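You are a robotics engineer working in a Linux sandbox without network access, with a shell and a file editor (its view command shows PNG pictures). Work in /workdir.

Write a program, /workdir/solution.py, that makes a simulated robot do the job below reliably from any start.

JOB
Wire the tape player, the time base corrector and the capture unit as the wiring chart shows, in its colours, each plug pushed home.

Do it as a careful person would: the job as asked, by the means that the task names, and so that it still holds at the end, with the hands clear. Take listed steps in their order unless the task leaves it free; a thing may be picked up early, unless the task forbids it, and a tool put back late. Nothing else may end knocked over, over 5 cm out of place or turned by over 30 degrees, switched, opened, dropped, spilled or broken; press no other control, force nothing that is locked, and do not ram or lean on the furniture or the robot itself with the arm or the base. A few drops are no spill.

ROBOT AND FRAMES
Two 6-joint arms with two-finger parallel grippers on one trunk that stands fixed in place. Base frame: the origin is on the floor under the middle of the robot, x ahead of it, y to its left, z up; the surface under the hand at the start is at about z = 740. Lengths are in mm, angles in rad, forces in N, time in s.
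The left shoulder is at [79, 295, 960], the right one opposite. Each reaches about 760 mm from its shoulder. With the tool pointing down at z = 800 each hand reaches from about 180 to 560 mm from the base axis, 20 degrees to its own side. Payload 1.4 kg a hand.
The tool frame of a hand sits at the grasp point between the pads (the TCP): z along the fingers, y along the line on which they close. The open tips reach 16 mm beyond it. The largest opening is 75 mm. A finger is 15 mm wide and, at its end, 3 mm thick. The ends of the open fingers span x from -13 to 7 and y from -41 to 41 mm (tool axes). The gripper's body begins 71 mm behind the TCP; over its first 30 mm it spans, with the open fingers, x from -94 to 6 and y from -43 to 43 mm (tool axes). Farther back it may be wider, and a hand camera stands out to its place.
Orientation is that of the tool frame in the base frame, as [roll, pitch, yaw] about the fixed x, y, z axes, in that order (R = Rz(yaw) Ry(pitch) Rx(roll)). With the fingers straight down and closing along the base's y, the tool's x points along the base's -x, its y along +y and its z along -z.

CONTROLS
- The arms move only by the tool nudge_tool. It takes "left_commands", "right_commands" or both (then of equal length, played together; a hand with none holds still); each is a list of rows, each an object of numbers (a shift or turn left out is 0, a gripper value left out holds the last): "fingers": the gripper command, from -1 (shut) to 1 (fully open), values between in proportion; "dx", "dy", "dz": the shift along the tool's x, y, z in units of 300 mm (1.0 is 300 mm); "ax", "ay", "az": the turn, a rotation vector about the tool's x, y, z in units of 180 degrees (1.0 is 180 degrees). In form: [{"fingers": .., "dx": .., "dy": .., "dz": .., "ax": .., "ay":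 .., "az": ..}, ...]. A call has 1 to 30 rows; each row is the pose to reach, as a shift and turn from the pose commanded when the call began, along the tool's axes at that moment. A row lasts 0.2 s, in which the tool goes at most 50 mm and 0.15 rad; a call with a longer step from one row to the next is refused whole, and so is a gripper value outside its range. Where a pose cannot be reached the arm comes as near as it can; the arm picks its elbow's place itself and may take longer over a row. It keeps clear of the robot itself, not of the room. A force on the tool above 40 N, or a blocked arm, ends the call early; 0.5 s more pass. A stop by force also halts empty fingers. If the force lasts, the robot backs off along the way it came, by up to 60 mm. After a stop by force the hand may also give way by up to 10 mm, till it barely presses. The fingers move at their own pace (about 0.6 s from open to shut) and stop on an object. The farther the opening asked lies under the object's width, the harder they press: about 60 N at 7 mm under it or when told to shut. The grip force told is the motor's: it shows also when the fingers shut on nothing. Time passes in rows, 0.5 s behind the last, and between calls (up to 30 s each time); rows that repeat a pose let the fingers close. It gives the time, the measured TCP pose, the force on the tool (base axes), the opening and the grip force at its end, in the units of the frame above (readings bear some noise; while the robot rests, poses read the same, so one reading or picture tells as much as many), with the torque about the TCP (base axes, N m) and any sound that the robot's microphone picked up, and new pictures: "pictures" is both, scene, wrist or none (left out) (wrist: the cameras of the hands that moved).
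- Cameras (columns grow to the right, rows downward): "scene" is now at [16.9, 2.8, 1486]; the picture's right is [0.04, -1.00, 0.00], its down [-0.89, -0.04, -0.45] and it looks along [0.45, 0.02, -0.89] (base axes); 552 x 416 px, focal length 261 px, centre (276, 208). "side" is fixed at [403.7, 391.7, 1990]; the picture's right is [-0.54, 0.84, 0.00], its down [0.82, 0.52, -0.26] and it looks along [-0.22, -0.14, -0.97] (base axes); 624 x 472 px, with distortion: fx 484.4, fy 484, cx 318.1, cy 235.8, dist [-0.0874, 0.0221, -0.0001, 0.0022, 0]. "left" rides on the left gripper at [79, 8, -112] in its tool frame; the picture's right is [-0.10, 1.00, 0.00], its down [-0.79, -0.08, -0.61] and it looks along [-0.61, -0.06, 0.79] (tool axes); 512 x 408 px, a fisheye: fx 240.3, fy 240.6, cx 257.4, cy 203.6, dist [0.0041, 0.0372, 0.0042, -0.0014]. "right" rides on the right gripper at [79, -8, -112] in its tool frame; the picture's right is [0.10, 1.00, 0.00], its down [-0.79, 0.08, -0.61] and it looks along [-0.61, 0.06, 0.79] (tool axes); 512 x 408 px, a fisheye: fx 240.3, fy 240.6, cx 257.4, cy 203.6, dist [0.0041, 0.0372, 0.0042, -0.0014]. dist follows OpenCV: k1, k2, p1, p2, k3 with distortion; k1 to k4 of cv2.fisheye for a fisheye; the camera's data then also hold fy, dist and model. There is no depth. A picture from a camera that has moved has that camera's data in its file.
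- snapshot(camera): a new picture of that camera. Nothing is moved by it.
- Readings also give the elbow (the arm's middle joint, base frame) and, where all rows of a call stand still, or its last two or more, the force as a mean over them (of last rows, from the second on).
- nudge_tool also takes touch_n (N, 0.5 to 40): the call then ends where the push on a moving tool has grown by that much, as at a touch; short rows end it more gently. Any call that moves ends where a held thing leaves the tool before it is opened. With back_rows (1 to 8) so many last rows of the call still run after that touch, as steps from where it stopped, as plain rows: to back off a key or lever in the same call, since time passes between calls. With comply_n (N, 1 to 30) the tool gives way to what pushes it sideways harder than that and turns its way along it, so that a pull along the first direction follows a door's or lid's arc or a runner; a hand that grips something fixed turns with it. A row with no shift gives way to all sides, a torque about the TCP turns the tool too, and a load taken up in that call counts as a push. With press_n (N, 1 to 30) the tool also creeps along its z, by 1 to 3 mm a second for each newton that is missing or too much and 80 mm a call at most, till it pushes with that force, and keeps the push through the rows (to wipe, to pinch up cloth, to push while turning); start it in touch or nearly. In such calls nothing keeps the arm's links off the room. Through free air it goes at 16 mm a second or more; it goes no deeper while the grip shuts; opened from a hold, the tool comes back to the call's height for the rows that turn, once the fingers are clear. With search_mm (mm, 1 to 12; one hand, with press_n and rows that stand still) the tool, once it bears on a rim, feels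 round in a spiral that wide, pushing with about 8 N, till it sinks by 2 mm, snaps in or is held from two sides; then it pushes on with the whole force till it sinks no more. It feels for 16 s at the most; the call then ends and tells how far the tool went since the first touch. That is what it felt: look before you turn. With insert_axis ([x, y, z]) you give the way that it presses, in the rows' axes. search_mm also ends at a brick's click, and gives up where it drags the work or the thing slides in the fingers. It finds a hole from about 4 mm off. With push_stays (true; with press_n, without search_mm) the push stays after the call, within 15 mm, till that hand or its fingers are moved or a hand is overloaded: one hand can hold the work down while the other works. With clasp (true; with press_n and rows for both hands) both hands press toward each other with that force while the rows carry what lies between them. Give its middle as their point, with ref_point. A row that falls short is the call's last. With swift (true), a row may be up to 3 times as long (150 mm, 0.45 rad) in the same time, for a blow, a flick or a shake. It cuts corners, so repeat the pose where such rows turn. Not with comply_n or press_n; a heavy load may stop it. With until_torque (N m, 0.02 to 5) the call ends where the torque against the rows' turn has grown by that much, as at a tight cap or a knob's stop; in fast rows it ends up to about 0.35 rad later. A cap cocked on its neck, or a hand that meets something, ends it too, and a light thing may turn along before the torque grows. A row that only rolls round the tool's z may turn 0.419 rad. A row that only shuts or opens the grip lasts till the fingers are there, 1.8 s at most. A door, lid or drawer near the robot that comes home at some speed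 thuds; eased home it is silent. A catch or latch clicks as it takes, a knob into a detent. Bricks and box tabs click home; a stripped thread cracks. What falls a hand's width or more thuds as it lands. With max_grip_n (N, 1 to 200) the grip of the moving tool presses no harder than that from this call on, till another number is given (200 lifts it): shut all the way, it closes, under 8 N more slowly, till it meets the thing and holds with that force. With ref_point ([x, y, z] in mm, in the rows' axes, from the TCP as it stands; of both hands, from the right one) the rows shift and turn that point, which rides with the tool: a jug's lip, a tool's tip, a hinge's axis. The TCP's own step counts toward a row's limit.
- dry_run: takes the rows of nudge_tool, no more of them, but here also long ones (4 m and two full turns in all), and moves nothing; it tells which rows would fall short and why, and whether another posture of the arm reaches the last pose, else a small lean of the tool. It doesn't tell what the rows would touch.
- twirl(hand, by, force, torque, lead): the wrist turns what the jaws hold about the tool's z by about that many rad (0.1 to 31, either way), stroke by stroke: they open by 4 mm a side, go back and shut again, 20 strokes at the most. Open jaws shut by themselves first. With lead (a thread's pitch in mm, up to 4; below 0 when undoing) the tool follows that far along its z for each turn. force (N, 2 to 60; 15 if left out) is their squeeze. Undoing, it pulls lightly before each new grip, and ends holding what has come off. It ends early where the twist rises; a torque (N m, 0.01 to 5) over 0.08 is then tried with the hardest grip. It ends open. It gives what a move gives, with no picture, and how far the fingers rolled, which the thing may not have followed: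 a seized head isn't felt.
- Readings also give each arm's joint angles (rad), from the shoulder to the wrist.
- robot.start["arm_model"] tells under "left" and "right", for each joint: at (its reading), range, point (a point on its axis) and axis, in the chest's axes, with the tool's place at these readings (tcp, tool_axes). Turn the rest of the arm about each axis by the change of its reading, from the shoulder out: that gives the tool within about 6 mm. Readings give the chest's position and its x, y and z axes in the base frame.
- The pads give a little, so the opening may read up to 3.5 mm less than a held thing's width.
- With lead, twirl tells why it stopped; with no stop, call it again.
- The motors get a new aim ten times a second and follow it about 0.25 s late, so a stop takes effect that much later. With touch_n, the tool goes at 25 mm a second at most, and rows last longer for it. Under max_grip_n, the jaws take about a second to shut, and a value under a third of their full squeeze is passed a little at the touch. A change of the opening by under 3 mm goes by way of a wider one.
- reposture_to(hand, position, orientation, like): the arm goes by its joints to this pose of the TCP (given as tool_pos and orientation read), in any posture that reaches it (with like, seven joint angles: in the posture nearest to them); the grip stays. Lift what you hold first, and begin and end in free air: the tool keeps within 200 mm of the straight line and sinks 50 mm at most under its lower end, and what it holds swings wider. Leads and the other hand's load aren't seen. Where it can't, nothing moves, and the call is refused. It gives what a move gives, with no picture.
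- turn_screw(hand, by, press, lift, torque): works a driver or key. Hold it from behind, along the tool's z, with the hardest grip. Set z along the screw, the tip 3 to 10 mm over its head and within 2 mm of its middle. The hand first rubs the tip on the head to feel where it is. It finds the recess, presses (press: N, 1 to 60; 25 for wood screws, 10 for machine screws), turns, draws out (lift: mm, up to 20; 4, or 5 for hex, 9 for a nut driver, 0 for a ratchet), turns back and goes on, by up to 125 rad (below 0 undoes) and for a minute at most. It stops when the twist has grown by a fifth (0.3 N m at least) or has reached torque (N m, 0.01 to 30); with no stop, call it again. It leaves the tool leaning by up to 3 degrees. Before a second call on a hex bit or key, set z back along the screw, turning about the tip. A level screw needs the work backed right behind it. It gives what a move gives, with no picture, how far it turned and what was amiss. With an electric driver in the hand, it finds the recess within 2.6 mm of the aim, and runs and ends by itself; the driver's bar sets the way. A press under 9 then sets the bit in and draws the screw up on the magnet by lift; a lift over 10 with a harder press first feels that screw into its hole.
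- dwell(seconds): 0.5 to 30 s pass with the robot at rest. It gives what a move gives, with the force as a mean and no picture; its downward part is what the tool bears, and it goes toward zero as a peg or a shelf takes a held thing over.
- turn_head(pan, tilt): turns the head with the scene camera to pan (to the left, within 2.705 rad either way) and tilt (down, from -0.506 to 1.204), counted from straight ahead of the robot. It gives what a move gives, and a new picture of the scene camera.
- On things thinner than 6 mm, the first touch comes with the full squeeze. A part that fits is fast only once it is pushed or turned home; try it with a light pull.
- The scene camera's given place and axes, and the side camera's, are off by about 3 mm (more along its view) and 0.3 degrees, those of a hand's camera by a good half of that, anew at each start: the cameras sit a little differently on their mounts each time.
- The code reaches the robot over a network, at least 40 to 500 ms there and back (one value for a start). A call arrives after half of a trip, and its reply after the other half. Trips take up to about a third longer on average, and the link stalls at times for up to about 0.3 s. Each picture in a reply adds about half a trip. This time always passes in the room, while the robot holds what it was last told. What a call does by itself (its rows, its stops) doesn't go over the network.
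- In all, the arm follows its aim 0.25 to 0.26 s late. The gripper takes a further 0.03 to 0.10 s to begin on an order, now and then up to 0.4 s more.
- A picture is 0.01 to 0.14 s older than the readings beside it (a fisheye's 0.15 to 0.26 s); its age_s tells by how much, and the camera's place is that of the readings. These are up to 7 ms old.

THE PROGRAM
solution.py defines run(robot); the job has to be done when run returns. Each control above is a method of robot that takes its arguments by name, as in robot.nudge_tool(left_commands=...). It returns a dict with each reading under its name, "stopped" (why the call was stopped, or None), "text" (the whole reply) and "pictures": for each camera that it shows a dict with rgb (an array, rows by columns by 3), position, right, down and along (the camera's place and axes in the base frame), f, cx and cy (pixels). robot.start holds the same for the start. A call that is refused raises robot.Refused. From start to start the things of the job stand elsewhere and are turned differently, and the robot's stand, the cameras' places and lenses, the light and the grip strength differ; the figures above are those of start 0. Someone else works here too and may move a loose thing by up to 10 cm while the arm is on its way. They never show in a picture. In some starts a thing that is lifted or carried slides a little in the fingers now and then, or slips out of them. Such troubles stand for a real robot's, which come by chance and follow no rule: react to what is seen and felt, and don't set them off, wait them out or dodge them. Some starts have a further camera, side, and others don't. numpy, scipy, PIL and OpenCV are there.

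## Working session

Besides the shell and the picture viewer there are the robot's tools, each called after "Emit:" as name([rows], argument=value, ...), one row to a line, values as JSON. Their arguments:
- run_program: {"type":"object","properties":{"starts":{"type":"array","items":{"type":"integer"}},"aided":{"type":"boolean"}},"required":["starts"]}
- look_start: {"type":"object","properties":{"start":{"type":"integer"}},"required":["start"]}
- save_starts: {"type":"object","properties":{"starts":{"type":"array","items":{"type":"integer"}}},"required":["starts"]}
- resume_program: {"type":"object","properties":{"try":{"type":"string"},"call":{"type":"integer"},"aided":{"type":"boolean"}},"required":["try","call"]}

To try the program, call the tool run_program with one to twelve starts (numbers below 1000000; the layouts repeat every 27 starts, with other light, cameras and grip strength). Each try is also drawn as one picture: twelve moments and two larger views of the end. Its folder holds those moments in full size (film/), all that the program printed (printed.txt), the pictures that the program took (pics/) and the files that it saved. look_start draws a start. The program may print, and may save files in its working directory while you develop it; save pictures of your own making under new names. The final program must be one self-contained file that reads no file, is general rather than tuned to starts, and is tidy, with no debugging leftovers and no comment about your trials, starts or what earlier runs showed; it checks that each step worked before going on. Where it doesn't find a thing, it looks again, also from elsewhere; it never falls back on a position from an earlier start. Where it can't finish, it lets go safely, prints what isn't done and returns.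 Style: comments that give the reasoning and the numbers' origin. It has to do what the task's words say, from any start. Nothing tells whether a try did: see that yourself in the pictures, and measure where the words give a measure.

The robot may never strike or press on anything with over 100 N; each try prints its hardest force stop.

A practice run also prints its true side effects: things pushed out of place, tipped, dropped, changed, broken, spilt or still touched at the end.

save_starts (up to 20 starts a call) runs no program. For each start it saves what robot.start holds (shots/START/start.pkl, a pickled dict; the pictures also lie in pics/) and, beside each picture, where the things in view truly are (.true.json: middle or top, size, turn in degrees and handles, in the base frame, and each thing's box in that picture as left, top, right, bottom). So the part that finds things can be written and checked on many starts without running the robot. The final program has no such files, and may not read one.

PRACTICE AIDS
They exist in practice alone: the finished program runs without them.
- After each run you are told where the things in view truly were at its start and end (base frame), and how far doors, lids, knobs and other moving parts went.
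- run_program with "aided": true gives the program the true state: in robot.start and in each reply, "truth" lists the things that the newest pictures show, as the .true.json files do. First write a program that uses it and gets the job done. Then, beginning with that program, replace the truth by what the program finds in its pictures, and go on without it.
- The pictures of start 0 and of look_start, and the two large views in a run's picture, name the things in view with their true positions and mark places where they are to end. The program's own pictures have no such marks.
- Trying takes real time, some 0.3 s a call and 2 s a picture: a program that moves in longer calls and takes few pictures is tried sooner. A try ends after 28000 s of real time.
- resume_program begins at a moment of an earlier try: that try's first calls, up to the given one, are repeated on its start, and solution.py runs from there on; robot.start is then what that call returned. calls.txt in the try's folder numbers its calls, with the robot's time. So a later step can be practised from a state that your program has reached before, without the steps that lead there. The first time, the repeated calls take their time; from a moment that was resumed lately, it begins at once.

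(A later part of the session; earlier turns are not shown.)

```bash
cd /workdir/dev/parts; cat 50_rig* 70_job*
```

```text
# ---------------------------------------------------------------- moving and looking

ROW_STEP, ROW_TURN = 30.0, 0.10  # per row; friction take-up is added, and the limits are 50 mm and 0.15 rad


class Rig:
    """The robot with both arms calibrated against the row of units."""

    def __init__(self, robot):
        self.robot = robot
        self.arms = {side: Arm(robot.start, side) for side in SIDES}
        self.row = Row(self.arms.values())
        self.heard = ""  # every sound so far

    def send(self, arm, aims, fingers=None, touching=False, **options):
        """Plays joint-angle commands as rows, and keeps track of where the command stands."""
        p0, R0 = arm.chain(arm.aim)[:2]
        rows = []
        for aim in aims:
            p, R = arm.chain(aim)[:2]
            values = np.r_[R0.T @ (p - p0) / 300, rotvec(R0.T @ R) / np.pi]
            rows.append(dict(zip(("dx", "dy", "dz", "ax", "ay", "az"), values.tolist())))
        if fingers is not None:
            rows[0]["fingers"] = float(np.clip(fingers / 37.5 - 1, -1, 1))
        reply = self.robot.nudge_tool(**{arm.side + "_commands": rows}, **options)
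        self.heard += str(reply.get("heard", ""))
        before = arm.q
        for each in self.arms.values():
            each.read(reply)
        went = arm.q - before
        arm.sense = np.where(np.abs(went) > 0.003, np.sign(went), arm.sense)
        arm.aim = arm.q if reply["stopped"] else aims[-1]
        slack = arm.aim - arm.q
        if not touching and not reply["stopped"]:
            # In free air a joint that moved trails its command by its friction. What it trails more or less
            # corrects both that figure and the reckoned command, which goes astray over long ways.
            moved = (np.abs(went) > 0.005) & (np.abs(slack) > 0.3 * arm.lag)
            arm.sense = np.where(moved, np.sign(slack), arm.sense)
            surprise = moved * (slack - arm.lag * arm.sense)
            far = np.abs(went).max() > 0.1
            if not far:
                arm.lag = np.clip(arm.lag + 0.1 * surprise * arm.sense, 0.7 * FRICTION, 1.4 * FRICTION)
            arm.aim = arm.q + np.clip(slack - (0.7 if far else 0.4) * surprise, -1.4 * arm.lag, 1.4 * arm.lag)
        note("send", arm.side, len(aims), "slack", np.degrees(slack), "F", arm.force, "w", arm.width, reply["stopped"])  #DEV
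        return reply

    def aims_along(self, arm, path):
        """Commands that lead the joints along a path of angles in spite of their friction."""
        aims, slack, last, mark = [arm.aim], arm.aim - arm.q, arm.q, arm.q
        for q in path:
            way = np.where(np.abs(q - mark) > 0.003, np.sign(q - mark), 0)
            mark = np.where(way, q, mark)
            taken_up = np.where(way, arm.lag * way, slack)  # a joint that turns round first crosses its dead band
            for goal in ([last + taken_up] if np.abs(taken_up - slack).max() > 0.012 else []) + [q + taken_up]:
                aims += self.steps(arm, aims[-1], goal)
            slack, last = taken_up, q
        return aims[1:]

    def path_to(self, arm, poses, step=ROW_STEP):
        """Joint angles along straight lines through the poses, and the worst miss."""
        (p0, R0), q, path, worst = arm.pose(), arm.q, [], 0.0
        for p1, R1 in poses:
            turn = rotvec(R1 @ R0.T)
            count = int(max(np.linalg.norm(p1 - p0) / step, np.linalg.norm(turn) / ROW_TURN)) + 1
            for t in np.arange(1, count + 1) / count:
                q, miss = arm.solve(p0 + t * (p1 - p0), rot(t * turn) @ R0, q)
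                path.append(q)
                worst = max(worst, miss)
            p0, R0 = p1, R1
        return path, worst

    def follow(self, arm, path, fingers=None, **options):
        """Moves along a path of joint angles; gives the last reply."""
        while True:
            for count in range(14, 0, -1):  # as much of it as fits into one call
                aims = self.aims_along(arm, path[:count])[:28]
                if len(aims) < 28:
                    break
            path = path[count:]
            reply = self.send(arm, aims + aims[-1:] * min(3, 30 - len(aims)), fingers, **options)  # and come to rest
            if reply["stopped"] or not path:
                return reply

    def move(self, arm, *poses, fingers=None, within=None, step=ROW_STEP, **options):
        """Moves through poses (position, axes); with within (mm), corrects until it is that near."""
        reply = self.follow(arm, self.path_to(arm, poses, step)[0], fingers, **options)
        p, R = poses[-1]
        for _ in range(5 if within else 0):
            at, axes = arm.pose()
            note("  off", at - p, np.degrees(rotvec(axes @ R.T)))  #DEV
            if reply["stopped"] or max(np.linalg.norm(at - p), 60 * np.linalg.norm(rotvec(axes @ R.T))) < within:
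                break
            reply = self.follow(arm, [arm.solve(p, R)[0]], **options)
        return reply

    def travel(self, arm, p, R, fingers=None, held=None, high=False):
        """Goes up, across and down to a pose, by the lowest way that keeps clear; gives whether it got there.

        A lead is a springy loop. Carried low, it sweeps other leads before it, even off the table. Carried
        high, it is drawn out from under them and trails behind, so that is the way while its other end is loose.
        """
        p0, R0 = arm.pose()
        outline = hand_outline(max(arm.width, fingers or 0), held)
        ends = np.array([stance_of(R0), stance_of(R)])
        for stance, at in zip(ends, (p0, p)):  # the hand must turn the way that its last joint can
            bearing = heading_of(at - arm.base)
            stance[0] = bearing + wrap(stance[0] - bearing)
        best = None
        for height, detour in product((950, 1030, 900, 850) if high else (810, 860, 910, 1030), (False, True)):
            first, last = (np.r_[at[:2], max(at[2], height)] for at in (p0, p))
            if high:  # trail the loose end well clear of the panels
                last -= max(130 - self.row.local(p)[1], 0) * self.row.inward
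            middle = (first + last) / 2
            if detour:  # through the free strip between the robot and the row
                middle[:2] = 340, 0.6 * middle[1]
            path, miss = self.path_to(arm, [(first, R0), (middle, hand_axes(*ends.mean(0))), (last, R), (p, R)])
            aloft = [pose for pose in map(arm.pose, path) if pose[0][2] > height - 15]
            room = min([clearance(self.row, *pose, outline) for pose in aloft], default=0)
            jump = np.abs(np.diff([arm.q] + path, axis=0)).max()  # large where the arm would have to flip over
            merit = min(room, 15) - max(miss - 15, 0) / 3 - 100 * max(jump - 0.4, 0)
            if best is None or merit > best[0] + 3:
                best = merit, path
                note("  way", height, detour, "room", room, "miss", miss, "jump", jump)  #DEV
            if merit > 12:
                break
        arrived = not self.follow(arm, best[1], fingers)["stopped"]  #DEV
        if held is not None: scene(self.robot)  #DEV
        return arrived  #DEV
        return not self.follow(arm, best[1], fingers)["stopped"]

    def push(self, arm, stages, at):
        """Leads the tool through stages (position, axes, force in N) while it bears on something at the point at.

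        The joints are springs, the wrist's so soft that 10 N would pitch the hand by 13 degrees.
        So each is wound up by just the torque it will have to bear, and by its friction.
        """
        q, way, aims = arm.q, np.zeros(6), [arm.aim]
        for p, R, force in stages:
            last, q = q, arm.solve(p, R, q)[0]
            if np.abs(q - last).max() > 5e-4:
                way = np.clip((q - last) / (0.3 * np.abs(q - last).max()), -1, 1)
            _, _, axes, points = arm.real_chain(q)
            torque = np.cross(axes, at - points) @ force / 1000
            aims += self.steps(arm, aims[-1], q + arm.lag * way + torque / STIFFNESS)
        return self.send(arm, (aims[1:] + aims[-1:] * 2)[:30], touching=True)

    def relax(self, arm):
        """Takes all strain off the arm where it stands."""
        self.send(arm, self.steps(arm, arm.aim, arm.q) + [arm.q], touching=True)

    @staticmethod
    def steps(arm, start, goal):
        """Commands from start to goal, each within a row's limits of the one before."""
        count = 1
        while True:
            aims = np.linspace(start, goal, count + 1)
            poses = [arm.chain(aim)[:2] for aim in aims]
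            worst = max(max(np.linalg.norm(p1 - p0) / 47, np.linalg.norm(rotvec(R0.T @ R1)) / 0.14)
                        for (p0, R0), (p1, R1) in zip(poses, poses[1:]))
            if worst <= 1:
                return list(aims[1:])
            count = int(count * worst) + 1

    def grip(self, arm, opening, **options):
        """Sets the fingers (mm) and waits for them."""
        return self.send(arm, [arm.aim] * 3, opening, touching=True, **options)

    def look(self, arm, calibrate=True, search=False):
        """A picture from the hand at rest; whatever it shows of the row improves the calibration."""
        view = View(self.robot.snapshot(camera=arm.side)["pictures"][arm.side], arm)
        view.marks = self.row.fix(view, search) if calibrate else 0
        view.row_place, view.cal = self.row.place, arm.cal.copy()  #DEV
        note("look", arm.side, view.marks, "tcp", view.tcp, view=view)  #DEV
        return view


# ---------------------------------------------------------------- the job

# The wiring chart: each lead's colour and its two sockets. The first is the one farther from
# where the lead lies; filled first, it leaves the table round the second plug free. The two
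# yellow leads are told apart by the half of the table that they lie on.
WIRING = [("yellow", "corrector VIDEO IN", "player VIDEO OUT"),
          ("yellow", "corrector VIDEO OUT", "capture VIDEO IN"),
          ("red", "player R OUT", "capture R IN"),
          ("white", "capture L IN", "player L OUT")]
SOCKET_NAMES = [s[0] for s in SOCKETS]


class Lead:
    def __init__(self, colour, *names):
        self.colour, self.sockets = colour, [SOCKET_NAMES.index(name) for name in names]
        self.left = SOCKET_S[self.sockets[1]] < ROW_MIDDLE
        self.span = abs(np.diff(SOCKET_S[self.sockets])[0])
        self.last_seen = []  # places of its loose plugs
        self.handled = self.hanging = False


class Job:
    def __init__(self, robot):
        self.rig = Rig(robot)
        self.row, self.planner = self.rig.row, Planner(self.rig)
        self.hands = Hands(self.rig, self.planner)
        self.leads = [Lead(*line) for line in WIRING]
        self.home = {}  # for each plug that has snapped in, the number of pops heard till then

    def park(self, arm):
        """High and to its own side: above the chart and out of the other arm's way."""
        p = np.array([230, 400 * arm.sign, 1045])
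        for _ in range(2):
            if np.linalg.norm(arm.pose()[0] - p) > 60:
                self.rig.travel(arm, p, hand_axes(0, 0))

    def use(self, arm):
        for other in self.rig.arms.values():
            if other is not arm:
                self.park(other)

    def calibrate(self, arm):
        """Looks at the row with this hand until it is recognised."""
        self.use(arm)
        for x, y, z, tilt in ((340, 120, 910, 33), (330, 0, 900, 33), (330, 220, 920, 30), (300, 60, 960, 15)):
            self.rig.move(arm, (np.array([x, y * arm.sign, z]), hand_axes(0, np.radians(tilt))))
            if self.rig.look(arm, search=True).marks >= 6:
                return True
        return False

    def look_from(self, p, tilt):
        """A picture from near p, by the arm on that side, with the hand square to the row."""
        arm = self.rig.arms["left" if p[1] > 0 else "right"]
        self.use(arm)
        R, outline = hand_axes(self.row.heading, tilt), hand_outline(75)
        for _ in range(30):
            if clearance(self.row, p, R, outline) > 15 and arm.reaches(p, R, 0.05):
                break
            p = p + 15 * unit([320, 100 * arm.sign, 920] - p)
        self.rig.travel(arm, p, R, fingers=75)
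        return self.rig.look(arm)

    def survey(self, place):
        """A picture of the table round a place, which it has just short of the fingertips."""
        return self.look_from(np.r_[np.clip(place[0] - 10, 240, 460), place[1], 900], 0.0)

    def loose_plugs(self, view, lead):
        """The plugs of a lead that a picture shows lying on the table, best first."""
        seated = view.pixels(self.row.point(SOCKET_S[list(self.row.plugged)], SEATED + 4))

        def counts(points):
            apart = np.linalg.norm(view.pixels(points)[:, None] - seated, axis=2).min(1, initial=99)
            return on_open_table(self.row, points) & (apart > 8)

        plugs = [plug for plug in find_plugs(view, counts) if plug.colour == lead.colour and plug.score > DOUBTFUL]
        for twin in self.leads:
            if twin is not lead and twin.colour == lead.colour and not self.row.plugged >= set(twin.sockets):
                if lead.handled:
                    plugs = [plug for plug in plugs if all(np.linalg.norm(plug.middle - place) > 35 for place in twin.last_seen)]
                else:
                    plugs = [plug for plug in plugs if (self.row.local(plug.middle)[0] < ROW_MIDDLE) == lead.left]
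        return plugs

    def sightings(self, lead, refuted=()):
        """Yields a lead's loose plugs with the picture that shows them, looking from ever more places."""
        places = [(20, 110), (20, 220), (-60, 20), (150, 60), (200, 170), (350, 100), (380, 220), (500, 130), (620, 130)]
        places = lead.last_seen + [self.row.point(s if lead.left else 540 - s, out) for s, out in places]
        doubtful = []
        for place in places:
            view = self.survey(place)
            plugs = self.loose_plugs(view, lead)
            note("survey", place, plugs)  #DEV
            strikes = [sum(np.linalg.norm(plug.middle - other) < 15 for other in refuted) for plug in plugs]
            sure = [plug for plug, count in zip(plugs, strikes) if plug.score > SURE + 0.03 and count < 2]
            if sure:
                yield [fit_lying(view, plug) for plug in sure[:3]], view
            doubtful += [(plug, view) for plug, count in zip(plugs, strikes) if plug not in sure and not count]
        for plug, view in sorted(doubtful, key=lambda d: -d[0].score) if len(refuted) < 3 else []:
            yield [fit_lying(view, plug)], view  # the hand looks again from close by before it takes anything

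    def connect(self, lead):
        """Brings one plug of a lead into one of its sockets; gives whether it is in."""
        anchors = [self.row.point(SOCKET_S[i]) for i in lead.sockets if i in self.row.plugged]

        def within(place):  # each lead has over 200 mm to spare
            return all(np.linalg.norm(place - anchor) < lead.span + 90 for anchor in anchors)

        def order(plug):
            s, out, _ = self.row.local(plug.middle)
            if in_hand is not None:  # go on with the plug last handled
                return np.linalg.norm(plug.middle - in_hand)
            if anchors:  # a twin's plugs lie farther to the other side
                return s if lead.left else -s
            return out  # the one that later plugs would hem in first

        in_hand, failed, refuted = None, [], []
        for _ in range(10):
            plan = None
            for plugs, view in self.sightings(lead, refuted):
                plugs.sort(key=order)
                # Where the cable runs over the table's edge, a sideways pull would take the other plug with it.
                lead.hanging |= not lead.handled and self.row.local(plugs[0].at(-110))[1] > TABLE_FRONT + 25
                socket = [i for i in lead.sockets if i not in self.row.plugged][-1 if lead.hanging else 0]
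                clutter = Clutter(view)
                for plug in plugs[:1 if anchors else 2]:
                    failures = sum(np.linalg.norm(plug.middle - place) < 15 for place in failed)
                    plan = self.planner.plan(plug, socket, clutter, within, failures)
                    if plan:
                        break
                if plan:
                    break
            if not plan:
                return False
            grasp, spot = plan
            note("PLAN", socket, plug, np.round(self.row.local(plug.middle)[:2]), grasp.arm.side, np.degrees(grasp[1:4]), grasp.along, spot, spot and clutter.around(spot))  #DEV
            others = [] if anchors else [other.middle for other in plugs if other is not plug][:1] or lead.last_seen[1:2]
            arm, place = grasp.arm, plug.middle
            self.use(arm)
            outcome, held = self.hands.pick(plug, grasp)
            lead.handled |= outcome == "held"
            if outcome != "held":
                note("PICK FAILED", outcome)  #DEV
                (failed if outcome == "failed" else refuted).append(place)
            elif spot is not None:
                in_hand = place = self.hands.lay_down(grasp, held, spot, high=not anchors).middle
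            else:
                outcome = self.hands.plug_in(arm, held, socket, high=not anchors)
                in_hand = place = arm.pose()[0]
                self.record(socket, outcome)
                if outcome == "partly":
                    self.secure([socket])
                if socket in self.row.plugged:
                    lead.last_seen = others
                    return True
            lead.last_seen = [place] + others
        return False

    def record(self, socket, outcome):
        self.home.pop(socket, None)
        self.row.plugged.discard(socket)
        if outcome in ("home", "partly"):
            self.row.plugged.add(socket)
        if outcome == "home":
            self.home[socket] = self.rig.heard.count("pop")

    def inspect(self, sockets):
        """How far (mm) the plug in each of these neighbouring sockets stands short of home; None where there is none."""
        view = self.look_from(self.row.point(SOCKET_S[sockets].mean(), 35, 875), np.radians(15))
        plugged, self.row.plugged = self.row.plugged, set()
        rings = [s for s, z in self.row.match_marks(view, 3)[0] if z == SOCKET_Z]
        self.row.plugged, found = plugged, {}
        for socket in sockets:
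            colour = SOCKETS[socket][1]
            joints = self.row.point(SOCKET_S[socket], SEATED + np.arange(-3, PINS[colour][0]))
            scores = template_scores(view, joints, np.tile(self.row.inward, (len(joints), 1)))[colour]
            # The long pin is hidden, so every plug is drawn with the short one.
            plug = fit_plug(view, Plug("yellow", joints[scores.argmax()], self.row.inward),
                            [2 * self.row.inward, np.cross(UP, self.row.inward)], [])
            empty = SOCKET_S[socket] in rings and scores.max() < 0.5
            found[socket] = None if empty else self.row.local(plug.joint)[1] - SEATED
            note("INSPECT", socket, view.marks, "ring", SOCKET_S[socket] in rings, "score", float(scores.max()), int(scores.argmax()) - 3, found[socket], f"V{view.n}")  #DEV
        return found

    def secure(self, sockets):
        """Looks at the plugs in neighbouring sockets, and pushes on any that hasn't snapped in or stands out."""
        for attempt in range(3):
            loose = []
            for socket, short in self.inspect(sockets).items():
                # A seated plug is seen from 2 mm too deep to 1 mm short. One that is torn from its seat pops.
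                limit = 3.5 if self.home.get(socket) == self.rig.heard.count("pop") else 1.5
                if short is None:
                    self.record(socket, "missed")
                elif socket not in self.home or short > limit:
                    self.record(socket, "partly")
                    loose.append((socket, short))
            for socket, short in loose if attempt < 2 else []:
                arm = next(iter(self.planner.leans(socket)))
                self.use(arm)
                self.record(socket, self.hands.push_home(arm, socket, short))
            sockets = [socket for socket, _ in loose if socket in self.row.plugged]
            if not sockets:
                break

    def wire(self):
        if not self.calibrate(self.rig.arms["right"]):
            return
        twin = self.leads[1]  # note where its plugs lie before the other yellow lead comes near them
        twin.last_seen = [plug.middle for plug in next(self.sightings(twin), [[]])[0][:2]]
        if not self.calibrate(self.rig.arms["left"]):
            return
        for _ in range(3):  # what one lead hinders may work once the others are out of the way
            before = set(self.home)
            for lead in self.leads:
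                while not self.row.plugged >= set(lead.sockets) and self.connect(lead):
                    scene(self.rig.robot)  #DEV
                    pass
            for group in ([0, 1], [3, 4], [5, 6], [7, 8]):
                if self.row.plugged & set(group):
                    self.secure([socket for socket in group if socket in self.row.plugged])
            if len(self.home) == 2 * len(self.leads) or set(self.home) == before:
                break


def run(robot):
    job = Job(robot)
    try:
        job.wire()
    except robot.Refused as refusal:
        print(f"Stopped, because the robot refused a move: {refusal}")
        note("REFUSED", _tb.format_exc())  #DEV
        for arm in job.rig.arms.values():
            if arm.width < OPENING:
                job.hands.put_away(arm)
    for arm in job.rig.arms.values():
        job.park(arm)
    missing = [SOCKET_NAMES[socket] for lead in job.leads for socket in lead.sockets if socket not in job.home]
    print("Not done: no plug is home in " + ", ".join(missing) + "." if missing else "All four leads are plugged home.")
```

```bash
cd /workdir/dev/parts; cat 60_hands*
```

```text
# ---------------------------------------------------------------- taking, laying down, plugging in

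BODY_GRIP = (10.0, 15.5)  # the 14 mm body reads 12.5 between the soft pads; with a cable beside it, 16 or more
EMPTY_GRIP = 1.5
GENTLE_GRIP = 10  # N
SEATED = 29.0  # from the panel to the joint of a plug that is home


def holds(arm):
    return arm.width > EMPTY_GRIP


def holds_body(arm):
    return BODY_GRIP[0] < arm.width < BODY_GRIP[1]


def plugs_near(view, plug, radius):
    return find_plugs(view, lambda points: np.linalg.norm((points - plug.middle)[:, :2], axis=1) < radius)


def refit_held(view, held):
    """The plug in the hand, measured anew across the line of sight; only a touch can tell how far off it is."""
    plug = held.carried_to(view.tcp, view.tool)
    side = view.tool[:, 1]
    lift = unit(np.cross(plug.middle - view.eye, side))
    # It may have slid, so first seek the black boot amid the body, which is bright in red light whatever its colour.
    shifts = np.arange(-14, 15)
    boot = [plug.at(along) + across * side for along, across in product((-5, -3, -1), (-1.5, 0, 1.5))]
    top = np.cross(side, plug.axis) * np.sign(np.cross(side, plug.axis)[2])
    body = [plug.joint + 5.5 * way for way in (side, -side, top, unit(top + side), unit(top - side))]
    boot, body = (view.sample(view.smooth, points + shifts[:, None, None] * lift)[..., 0] for points in (boot, body))
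    contrast = np.log(np.sort(body, 1)[:, 1] + 10) - np.log(boot.mean(1) + 10)
    plug = plug.moved(shifts[np.argmax(contrast - 0.01 * np.abs(shifts))] * lift, 0 * UP)
    return fit_plug(view, plug, [1.5 * side, 2 * lift], []).relative_to(view.tcp, view.tool)


class Hands:
    """Moves single plugs."""

    def __init__(self, rig, planner):
        self.rig, self.row, self.planner = rig, rig.row, planner

    def let_go(self, arm, opening=26.0):
        """Takes the strain off the arm, opens the fingers a little and lifts them clear."""
        self.rig.relax(arm)
        self.rig.grip(arm, opening)
        p, R = arm.pose()
        self.rig.move(arm, (p + 25 * UP, R), (p + 60 * UP - 10 * self.row.inward, R), step=12)

    def close(self, arm, fits):
        """Shuts the fingers gently, and firmly only if they fit what they should hold.

        The full squeeze would shoot out a plug that is caught askew or together with a cable.
        """
        for force in (GENTLE_GRIP, 200):
            self.rig.grip(arm, 0, max_grip_n=force)
            note("grip", arm.width)  #DEV
            if not fits(arm):
                self.rig.look(arm, calibrate=False)  #DEV
                return False
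            self.rig.relax(arm)
        return True

    def touch_down(self, arm, p, R):
        """Comes down to a pose on the table, the last 6 mm slowly."""
        self.rig.move(arm, (p + 6 * UP, R), within=2.5, step=8, touching=True)
        self.rig.move(arm, (p, R), step=2, touching=True)

    def pick(self, plug, grasp):
        """Takes a plug from the table.

        Gives the outcome ("held", "gone" or "failed") and the plug's pose in the hand.
        Unless it is held, the fingers are open and clear.
        """
        rig, arm = self.rig, grasp.arm
        p, R = grasp.pose(plug)
        if not rig.travel(arm, p + 95 * UP, R, fingers=OPENING):
            return "failed", None
        high = rig.look(arm)
        seen = [other for other in plugs_near(high, plug, 55) if other.score > DOUBTFUL]
        same = [other for other in seen if other.colour == plug.colour and other.axis @ plug.axis > 0.8 and other.score > SURE]
        note("hover", plug, seen)  #DEV
        if not same:
            return "gone", None
        nearest = min(same, key=lambda other: np.linalg.norm(other.middle - plug.middle))
        planned, plug = plug, fit_pitch(high, fit_lying(high, nearest))
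        # As far as there is room, follow the plug's heading as seen now, and its pitch, which the pads keep.
        pitch = np.clip(plug.pitch, -0.17, 0.17) * (grasp.along == REAR)
        grasps = [grasp._replace(turn=grasp.turn + turn, tilt=grasp.tilt + tilt)
                  for turn, tilt in product((0, wrap(planned.heading - plug.heading)), (pitch, pitch / 2, 0))]
        grasp = next((grasp for room, grasp in product((0.0, -12.0), grasps) if self.planner.allows(grasp, plug, room, 0.03)), None)
        if grasp is None:
            return "gone" if np.linalg.norm(plug.middle - planned.middle) > 15 else "failed", None
        # Beside another plug, open only so far that the finger enters the groove between the two.
        # A leaning hand opens little, or its upper finger would stay above the plug.
        spacing = min([np.linalg.norm(other.middle - plug.middle) for other in seen if other is not nearest], default=99)
        opening = 22.0 if grasp.lean else float(np.clip(2 * spacing - 20, 21, OPENING))
        p, R = grasp.pose(plug, opening)
        rig.move(arm, (p + 24 * UP, R), fingers=opening, within=2.5)
        plug, disagreement = triangulate(high, rig.look(arm, calibrate=False), plug)
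        note("low", plug, disagreement)  #DEV
        if disagreement > 5 or not -10 < plug.joint[2] - LYING_Z < 25:  # it has been moved meanwhile
            rig.move(arm, (p + 60 * UP, R))
            return "gone", None
        p, R = grasp.pose(plug, opening)
        self.touch_down(arm, p - 3 * UP, R)  # the arm is soft: aimed too low, it only rests lightly on the table
        note("down", (arm.pose()[0] - p) @ hand_axes(stance_of(R)[0], 0) * [-1, 1, -1], arm.force)  #DEV
        if not self.close(arm, holds_body if grasp.along == REAR else lambda arm: EMPTY_GRIP < arm.width < BODY_GRIP[1]):
            self.let_go(arm, opening)
            return "failed", None
        # Closing has centred the plug between the pads and set it parallel to them.
        held = plug.relative_to(*arm.pose())
        axis = unit(held.axis * [1, 0, 1])
        held = Plug(held.colour, held.at(grasp.along) * [1, 0, 1] - axis * grasp.along, axis)
        if grasp.along == REAR:
            prior = held  #DEV
            held = refit_held(rig.look(arm, calibrate=False), held)
            note("HELD", prior.joint, prior.axis, held.joint, arm.width)  #DEV
            _LOG.setdefault("held", []).append((len(_LOG["views"]) - 1, prior.__dict__, held.__dict__))  #DEV
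        return "held", held

    def lay_down(self, grasp, held, spot, high):
        """Carries the plug to a place on the table and leaves it there. Gives where it should be."""
        rig, arm = self.rig, grasp.arm
        R = hand_axes(spot.heading + grasp.settled.turn, grasp.tilt)
        p = spot.middle - R @ held.middle
        p[2] = max(p[2], TABLE_Z - (hand_outline(14) @ R.T)[:, 2].min() - 1)
        if rig.travel(arm, p + 30 * UP, R, held=held, high=high) and holds(arm):
            rig.look(arm)
            self.touch_down(arm, p, R)
        plug = held.carried_to(*arm.pose())
        note("LAID", plug, arm.width)  #DEV
        self.put_away(arm)
        return plug

    def put_away(self, arm):
        """Lowers what the hand may still hold to the table, out in front of the row, and lets go."""
        p, R = arm.pose()
        if holds(arm) and p[2] > TABLE_Z + 28:
            s, out, _ = self.row.local(p)
            self.rig.relax(arm)
            self.rig.move(arm, *[(self.row.point(s, max(out, 85), z), R) for z in (p[2], TABLE_Z + 20)], step=12, touching=True)
        self.let_go(arm)

    def finish(self, arm, outcome):
        """Lets go of a plug that is in its socket, and lays down one that isn't."""
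        note("OUTCOME", outcome)  #DEV
        if outcome in ("home", "partly"):
            self.let_go(arm)
        else:
            self.put_away(arm)
        return outcome

    def plug_in(self, arm, held, socket, high):
        """Puts the held plug into a socket and lets go; gives the outcome of the Insertion."""
        return self.finish(arm, Insertion(self.rig, arm, held, socket, self.planner.leans(socket)[arm]).run(high))

    def push_home(self, arm, socket, short):
        """Takes hold of a plug that sticks short (mm) of its seat, and pushes it on; failing that, puts it in anew."""
        rig, lean, outcome = self.rig, self.planner.leans(socket)[arm], "partly"
        plug = Plug(SOCKETS[socket][1], self.row.point(SOCKET_S[socket], SEATED + short), self.row.inward)
        R = hand_axes(self.row.heading, PLUG_TILT, lean)
        p = plug.at(REAR - 2) - R @ [1, 0, 10]
        if rig.travel(arm, p + 45 * UP, R, fingers=OPENING):
            rig.look(arm)
            rig.move(arm, (p + 20 * UP, R), within=2.5)
            rig.move(arm, (p, R), within=2.5, step=8)
            if self.close(arm, holds_body):
                insertion = Insertion(rig, arm, plug.relative_to(*arm.pose()), socket, lean)
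                if insertion.drive():
                    outcome = "home"
                elif insertion.withdraw():
                    outcome = insertion.run(high=False)
                note("PUSHED", socket, short)  #DEV
        return self.finish(arm, outcome)


class Insertion:
    """Puts the plug in one hand into one socket.

    The joints stick and slip, so the tip lands some 2 mm from its aim, and the hole
    takes it only from about 1.5 mm off. Rubbing it round a small spiral closes that gap.
    """

    # Where to centre the spiral (mm to the right and up), try after try.
    AIMS = [(0, 0), (0, -3.5), (0, 3.5), (3.5, -1), (-3.5, -1), (0, -7), (0, 7)]
    # Under a push the links bend, so that the tip is read this much deeper and higher than it is (mm/N).
    FLEX_IN, FLEX_UP = 0.3, 0.18

    def __init__(self, rig, arm, held, socket, lean):
        self.rig, self.row, self.arm, self.held, self.socket, self.lean = rig, rig.row, arm, held, socket, lean
        self.snaps = rig.heard.count("snap")

    @property
    def snapped(self):
        """Whether the plug has been heard to snap into its seat."""
        return self.rig.heard.count("snap") > self.snaps

    def pose(self, right, gap, up):
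        """The tool's pose that has the plug square to the panel and its tip so far from the socket's mouth."""
        R = hand_axes(self.row.heading, PLUG_TILT, self.lean)
        R = rot(np.cross(R @ self.held.axis, self.row.inward)) @ R
        return self.row.point(SOCKET_S[self.socket] + right, gap, SOCKET_Z + up) - R @ self.held.tip, R

    def tip(self):
        """The inverse of pose(), for the arm as it stands."""
        place = self.row.local(self.held.carried_to(*self.arm.pose()).tip)
        return np.array(place) - [SOCKET_S[self.socket], 0, SOCKET_Z]

    def true_gap(self):
        return self.tip()[1] - self.FLEX_IN * self.arm.force @ self.row.inward

    def push(self, stages):
        """Leads the tip through stages (place, force)."""
        stages = [(*self.pose(*place), force) for place, force in stages]
        self.rig.push(self.arm, stages, self.row.point(SOCKET_S[self.socket]))

    def press(self, step, *forces):
        """Presses straight on, aiming step (mm) deeper; gives how far the tip went."""
        before = self.tip()
        self.push([(before - [0, step, 0], force * self.row.inward) for force in forces])
        note("  press", forces, "tip", self.tip(), "F", self.arm.force)  #DEV
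        return before[1] - self.tip()[1]

    def land(self, right, up):
        """Sets the tip lightly on the panel; gives whether the plug is still in the fingers."""
        rig, arm = self.rig, self.arm
        for gap, within in ((20, None), (6, 2.5)):
            rig.move(arm, self.pose(right, gap, up), within=within)
            if not holds_body(arm):
                return False
            self.held = refit_held(rig.look(arm), self.held)
        rig.move(arm, self.pose(right, -3, up), touching=True)
        note("LAND", self.socket, right, up, "tip", self.tip(), "held", self.held.joint)  #DEV
        for _ in range(3):  # a push that meets nothing carries the soft wrist some 4 mm a newton
            if self.press(0.6, 1, 2) < 3.5:
                break
        return holds_body(arm)

    def rub(self, right, up):
        """Three widening turns, 3 mm out, at 4 N. The tip sticks unless it is also pushed along its way."""
        gap, across, stages = self.tip()[1], direction(self.row.heading - np.pi / 2), []
        for k in range(26):
            cos, sin, part = np.cos(k * np.pi / 4), np.sin(k * np.pi / 4), min(1, (k + 2) / 22)
            place = right + 3 * part * cos, gap, up + 4 * self.FLEX_UP + 3 * part * sin
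            stages.append((place, 4 * self.row.inward + 1.4 * (1 + part) * (cos * UP - sin * across)))
        self.push(stages)
        note("  rub tip", self.tip(), "F", self.arm.force)  #DEV

    def square(self):
        """With the pin in the hole, a tip that seems too high or low shows that the plug's pitch was misjudged."""
        error = self.tip()[2] + self.FLEX_UP * self.arm.force @ self.row.inward
        if abs(error) > 2.5:
            plug = self.held.carried_to(*self.arm.pose())
            self.held = Plug(plug.colour, plug.joint, plug.tip - error * UP - plug.joint).relative_to(*self.arm.pose())
            note("SQUARE", error)  #DEV

    def drive(self, panel=-np.inf):
        """Pushes ever harder while the plug doesn't advance; gives whether it snapped in (that takes 9 to 15 N)."""
        force = 6
        for _ in range(16):
            if self.snapped or force > 21 or not holds_body(self.arm):
                break
            if self.press(3, force) < 1.5:
                force += 3
                if self.true_gap() < panel - 4:
                    self.square()
        return self.snapped

    def withdraw(self):
        """Pulls the plug straight out; gives whether it came."""
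        for force in (4, 7, 10, 13, 16, 16, 16):
            if self.true_gap() < 3:
                self.press(-6, -force)
        self.rig.relax(self.arm)
        return self.true_gap() > 0

    def run(self, high):
        """Gives "home", "partly" (it sticks in the socket), "missed" or "lost"."""
        rig, arm = self.rig, self.arm
        if rig.travel(arm, *self.pose(0, 40, 12), held=self.held, high=high) and holds_body(arm):
            self.held = refit_held(rig.look(arm), self.held)
        else:
            return "lost"
        for right, up in self.AIMS:
            if not self.land(right, up):
                return "lost"
            panel = self.true_gap()
            self.rub(right, up)
            if self.drive(max(panel, -3)):
                note("HOME", self.socket, self.held.colour, arm.side, "panel %.1f end %.1f" % (panel, self.true_gap()))  #DEV
                return "home"
            if not holds_body(arm):
                return "lost"
            rig.relax(arm)
            note("NOSNAP panel %.1f end %.1f" % (panel, self.true_gap()), self.tip())  #DEV
            if self.true_gap() < panel - 12:  # a long pin is well in, and the fingertips have met the panel
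                return "partly"
            rig.move(arm, self.pose(right, self.tip()[1] + 20, up), touching=True)
            note("  back", self.tip(), "F", arm.force)  #DEV
            if self.true_gap() < panel - 3:  # it withstands a light pull
                return "partly"
            if panel < -10:  # the plug has slid back, so that the fingertips meet the panel first
                break
        return "missed"
```

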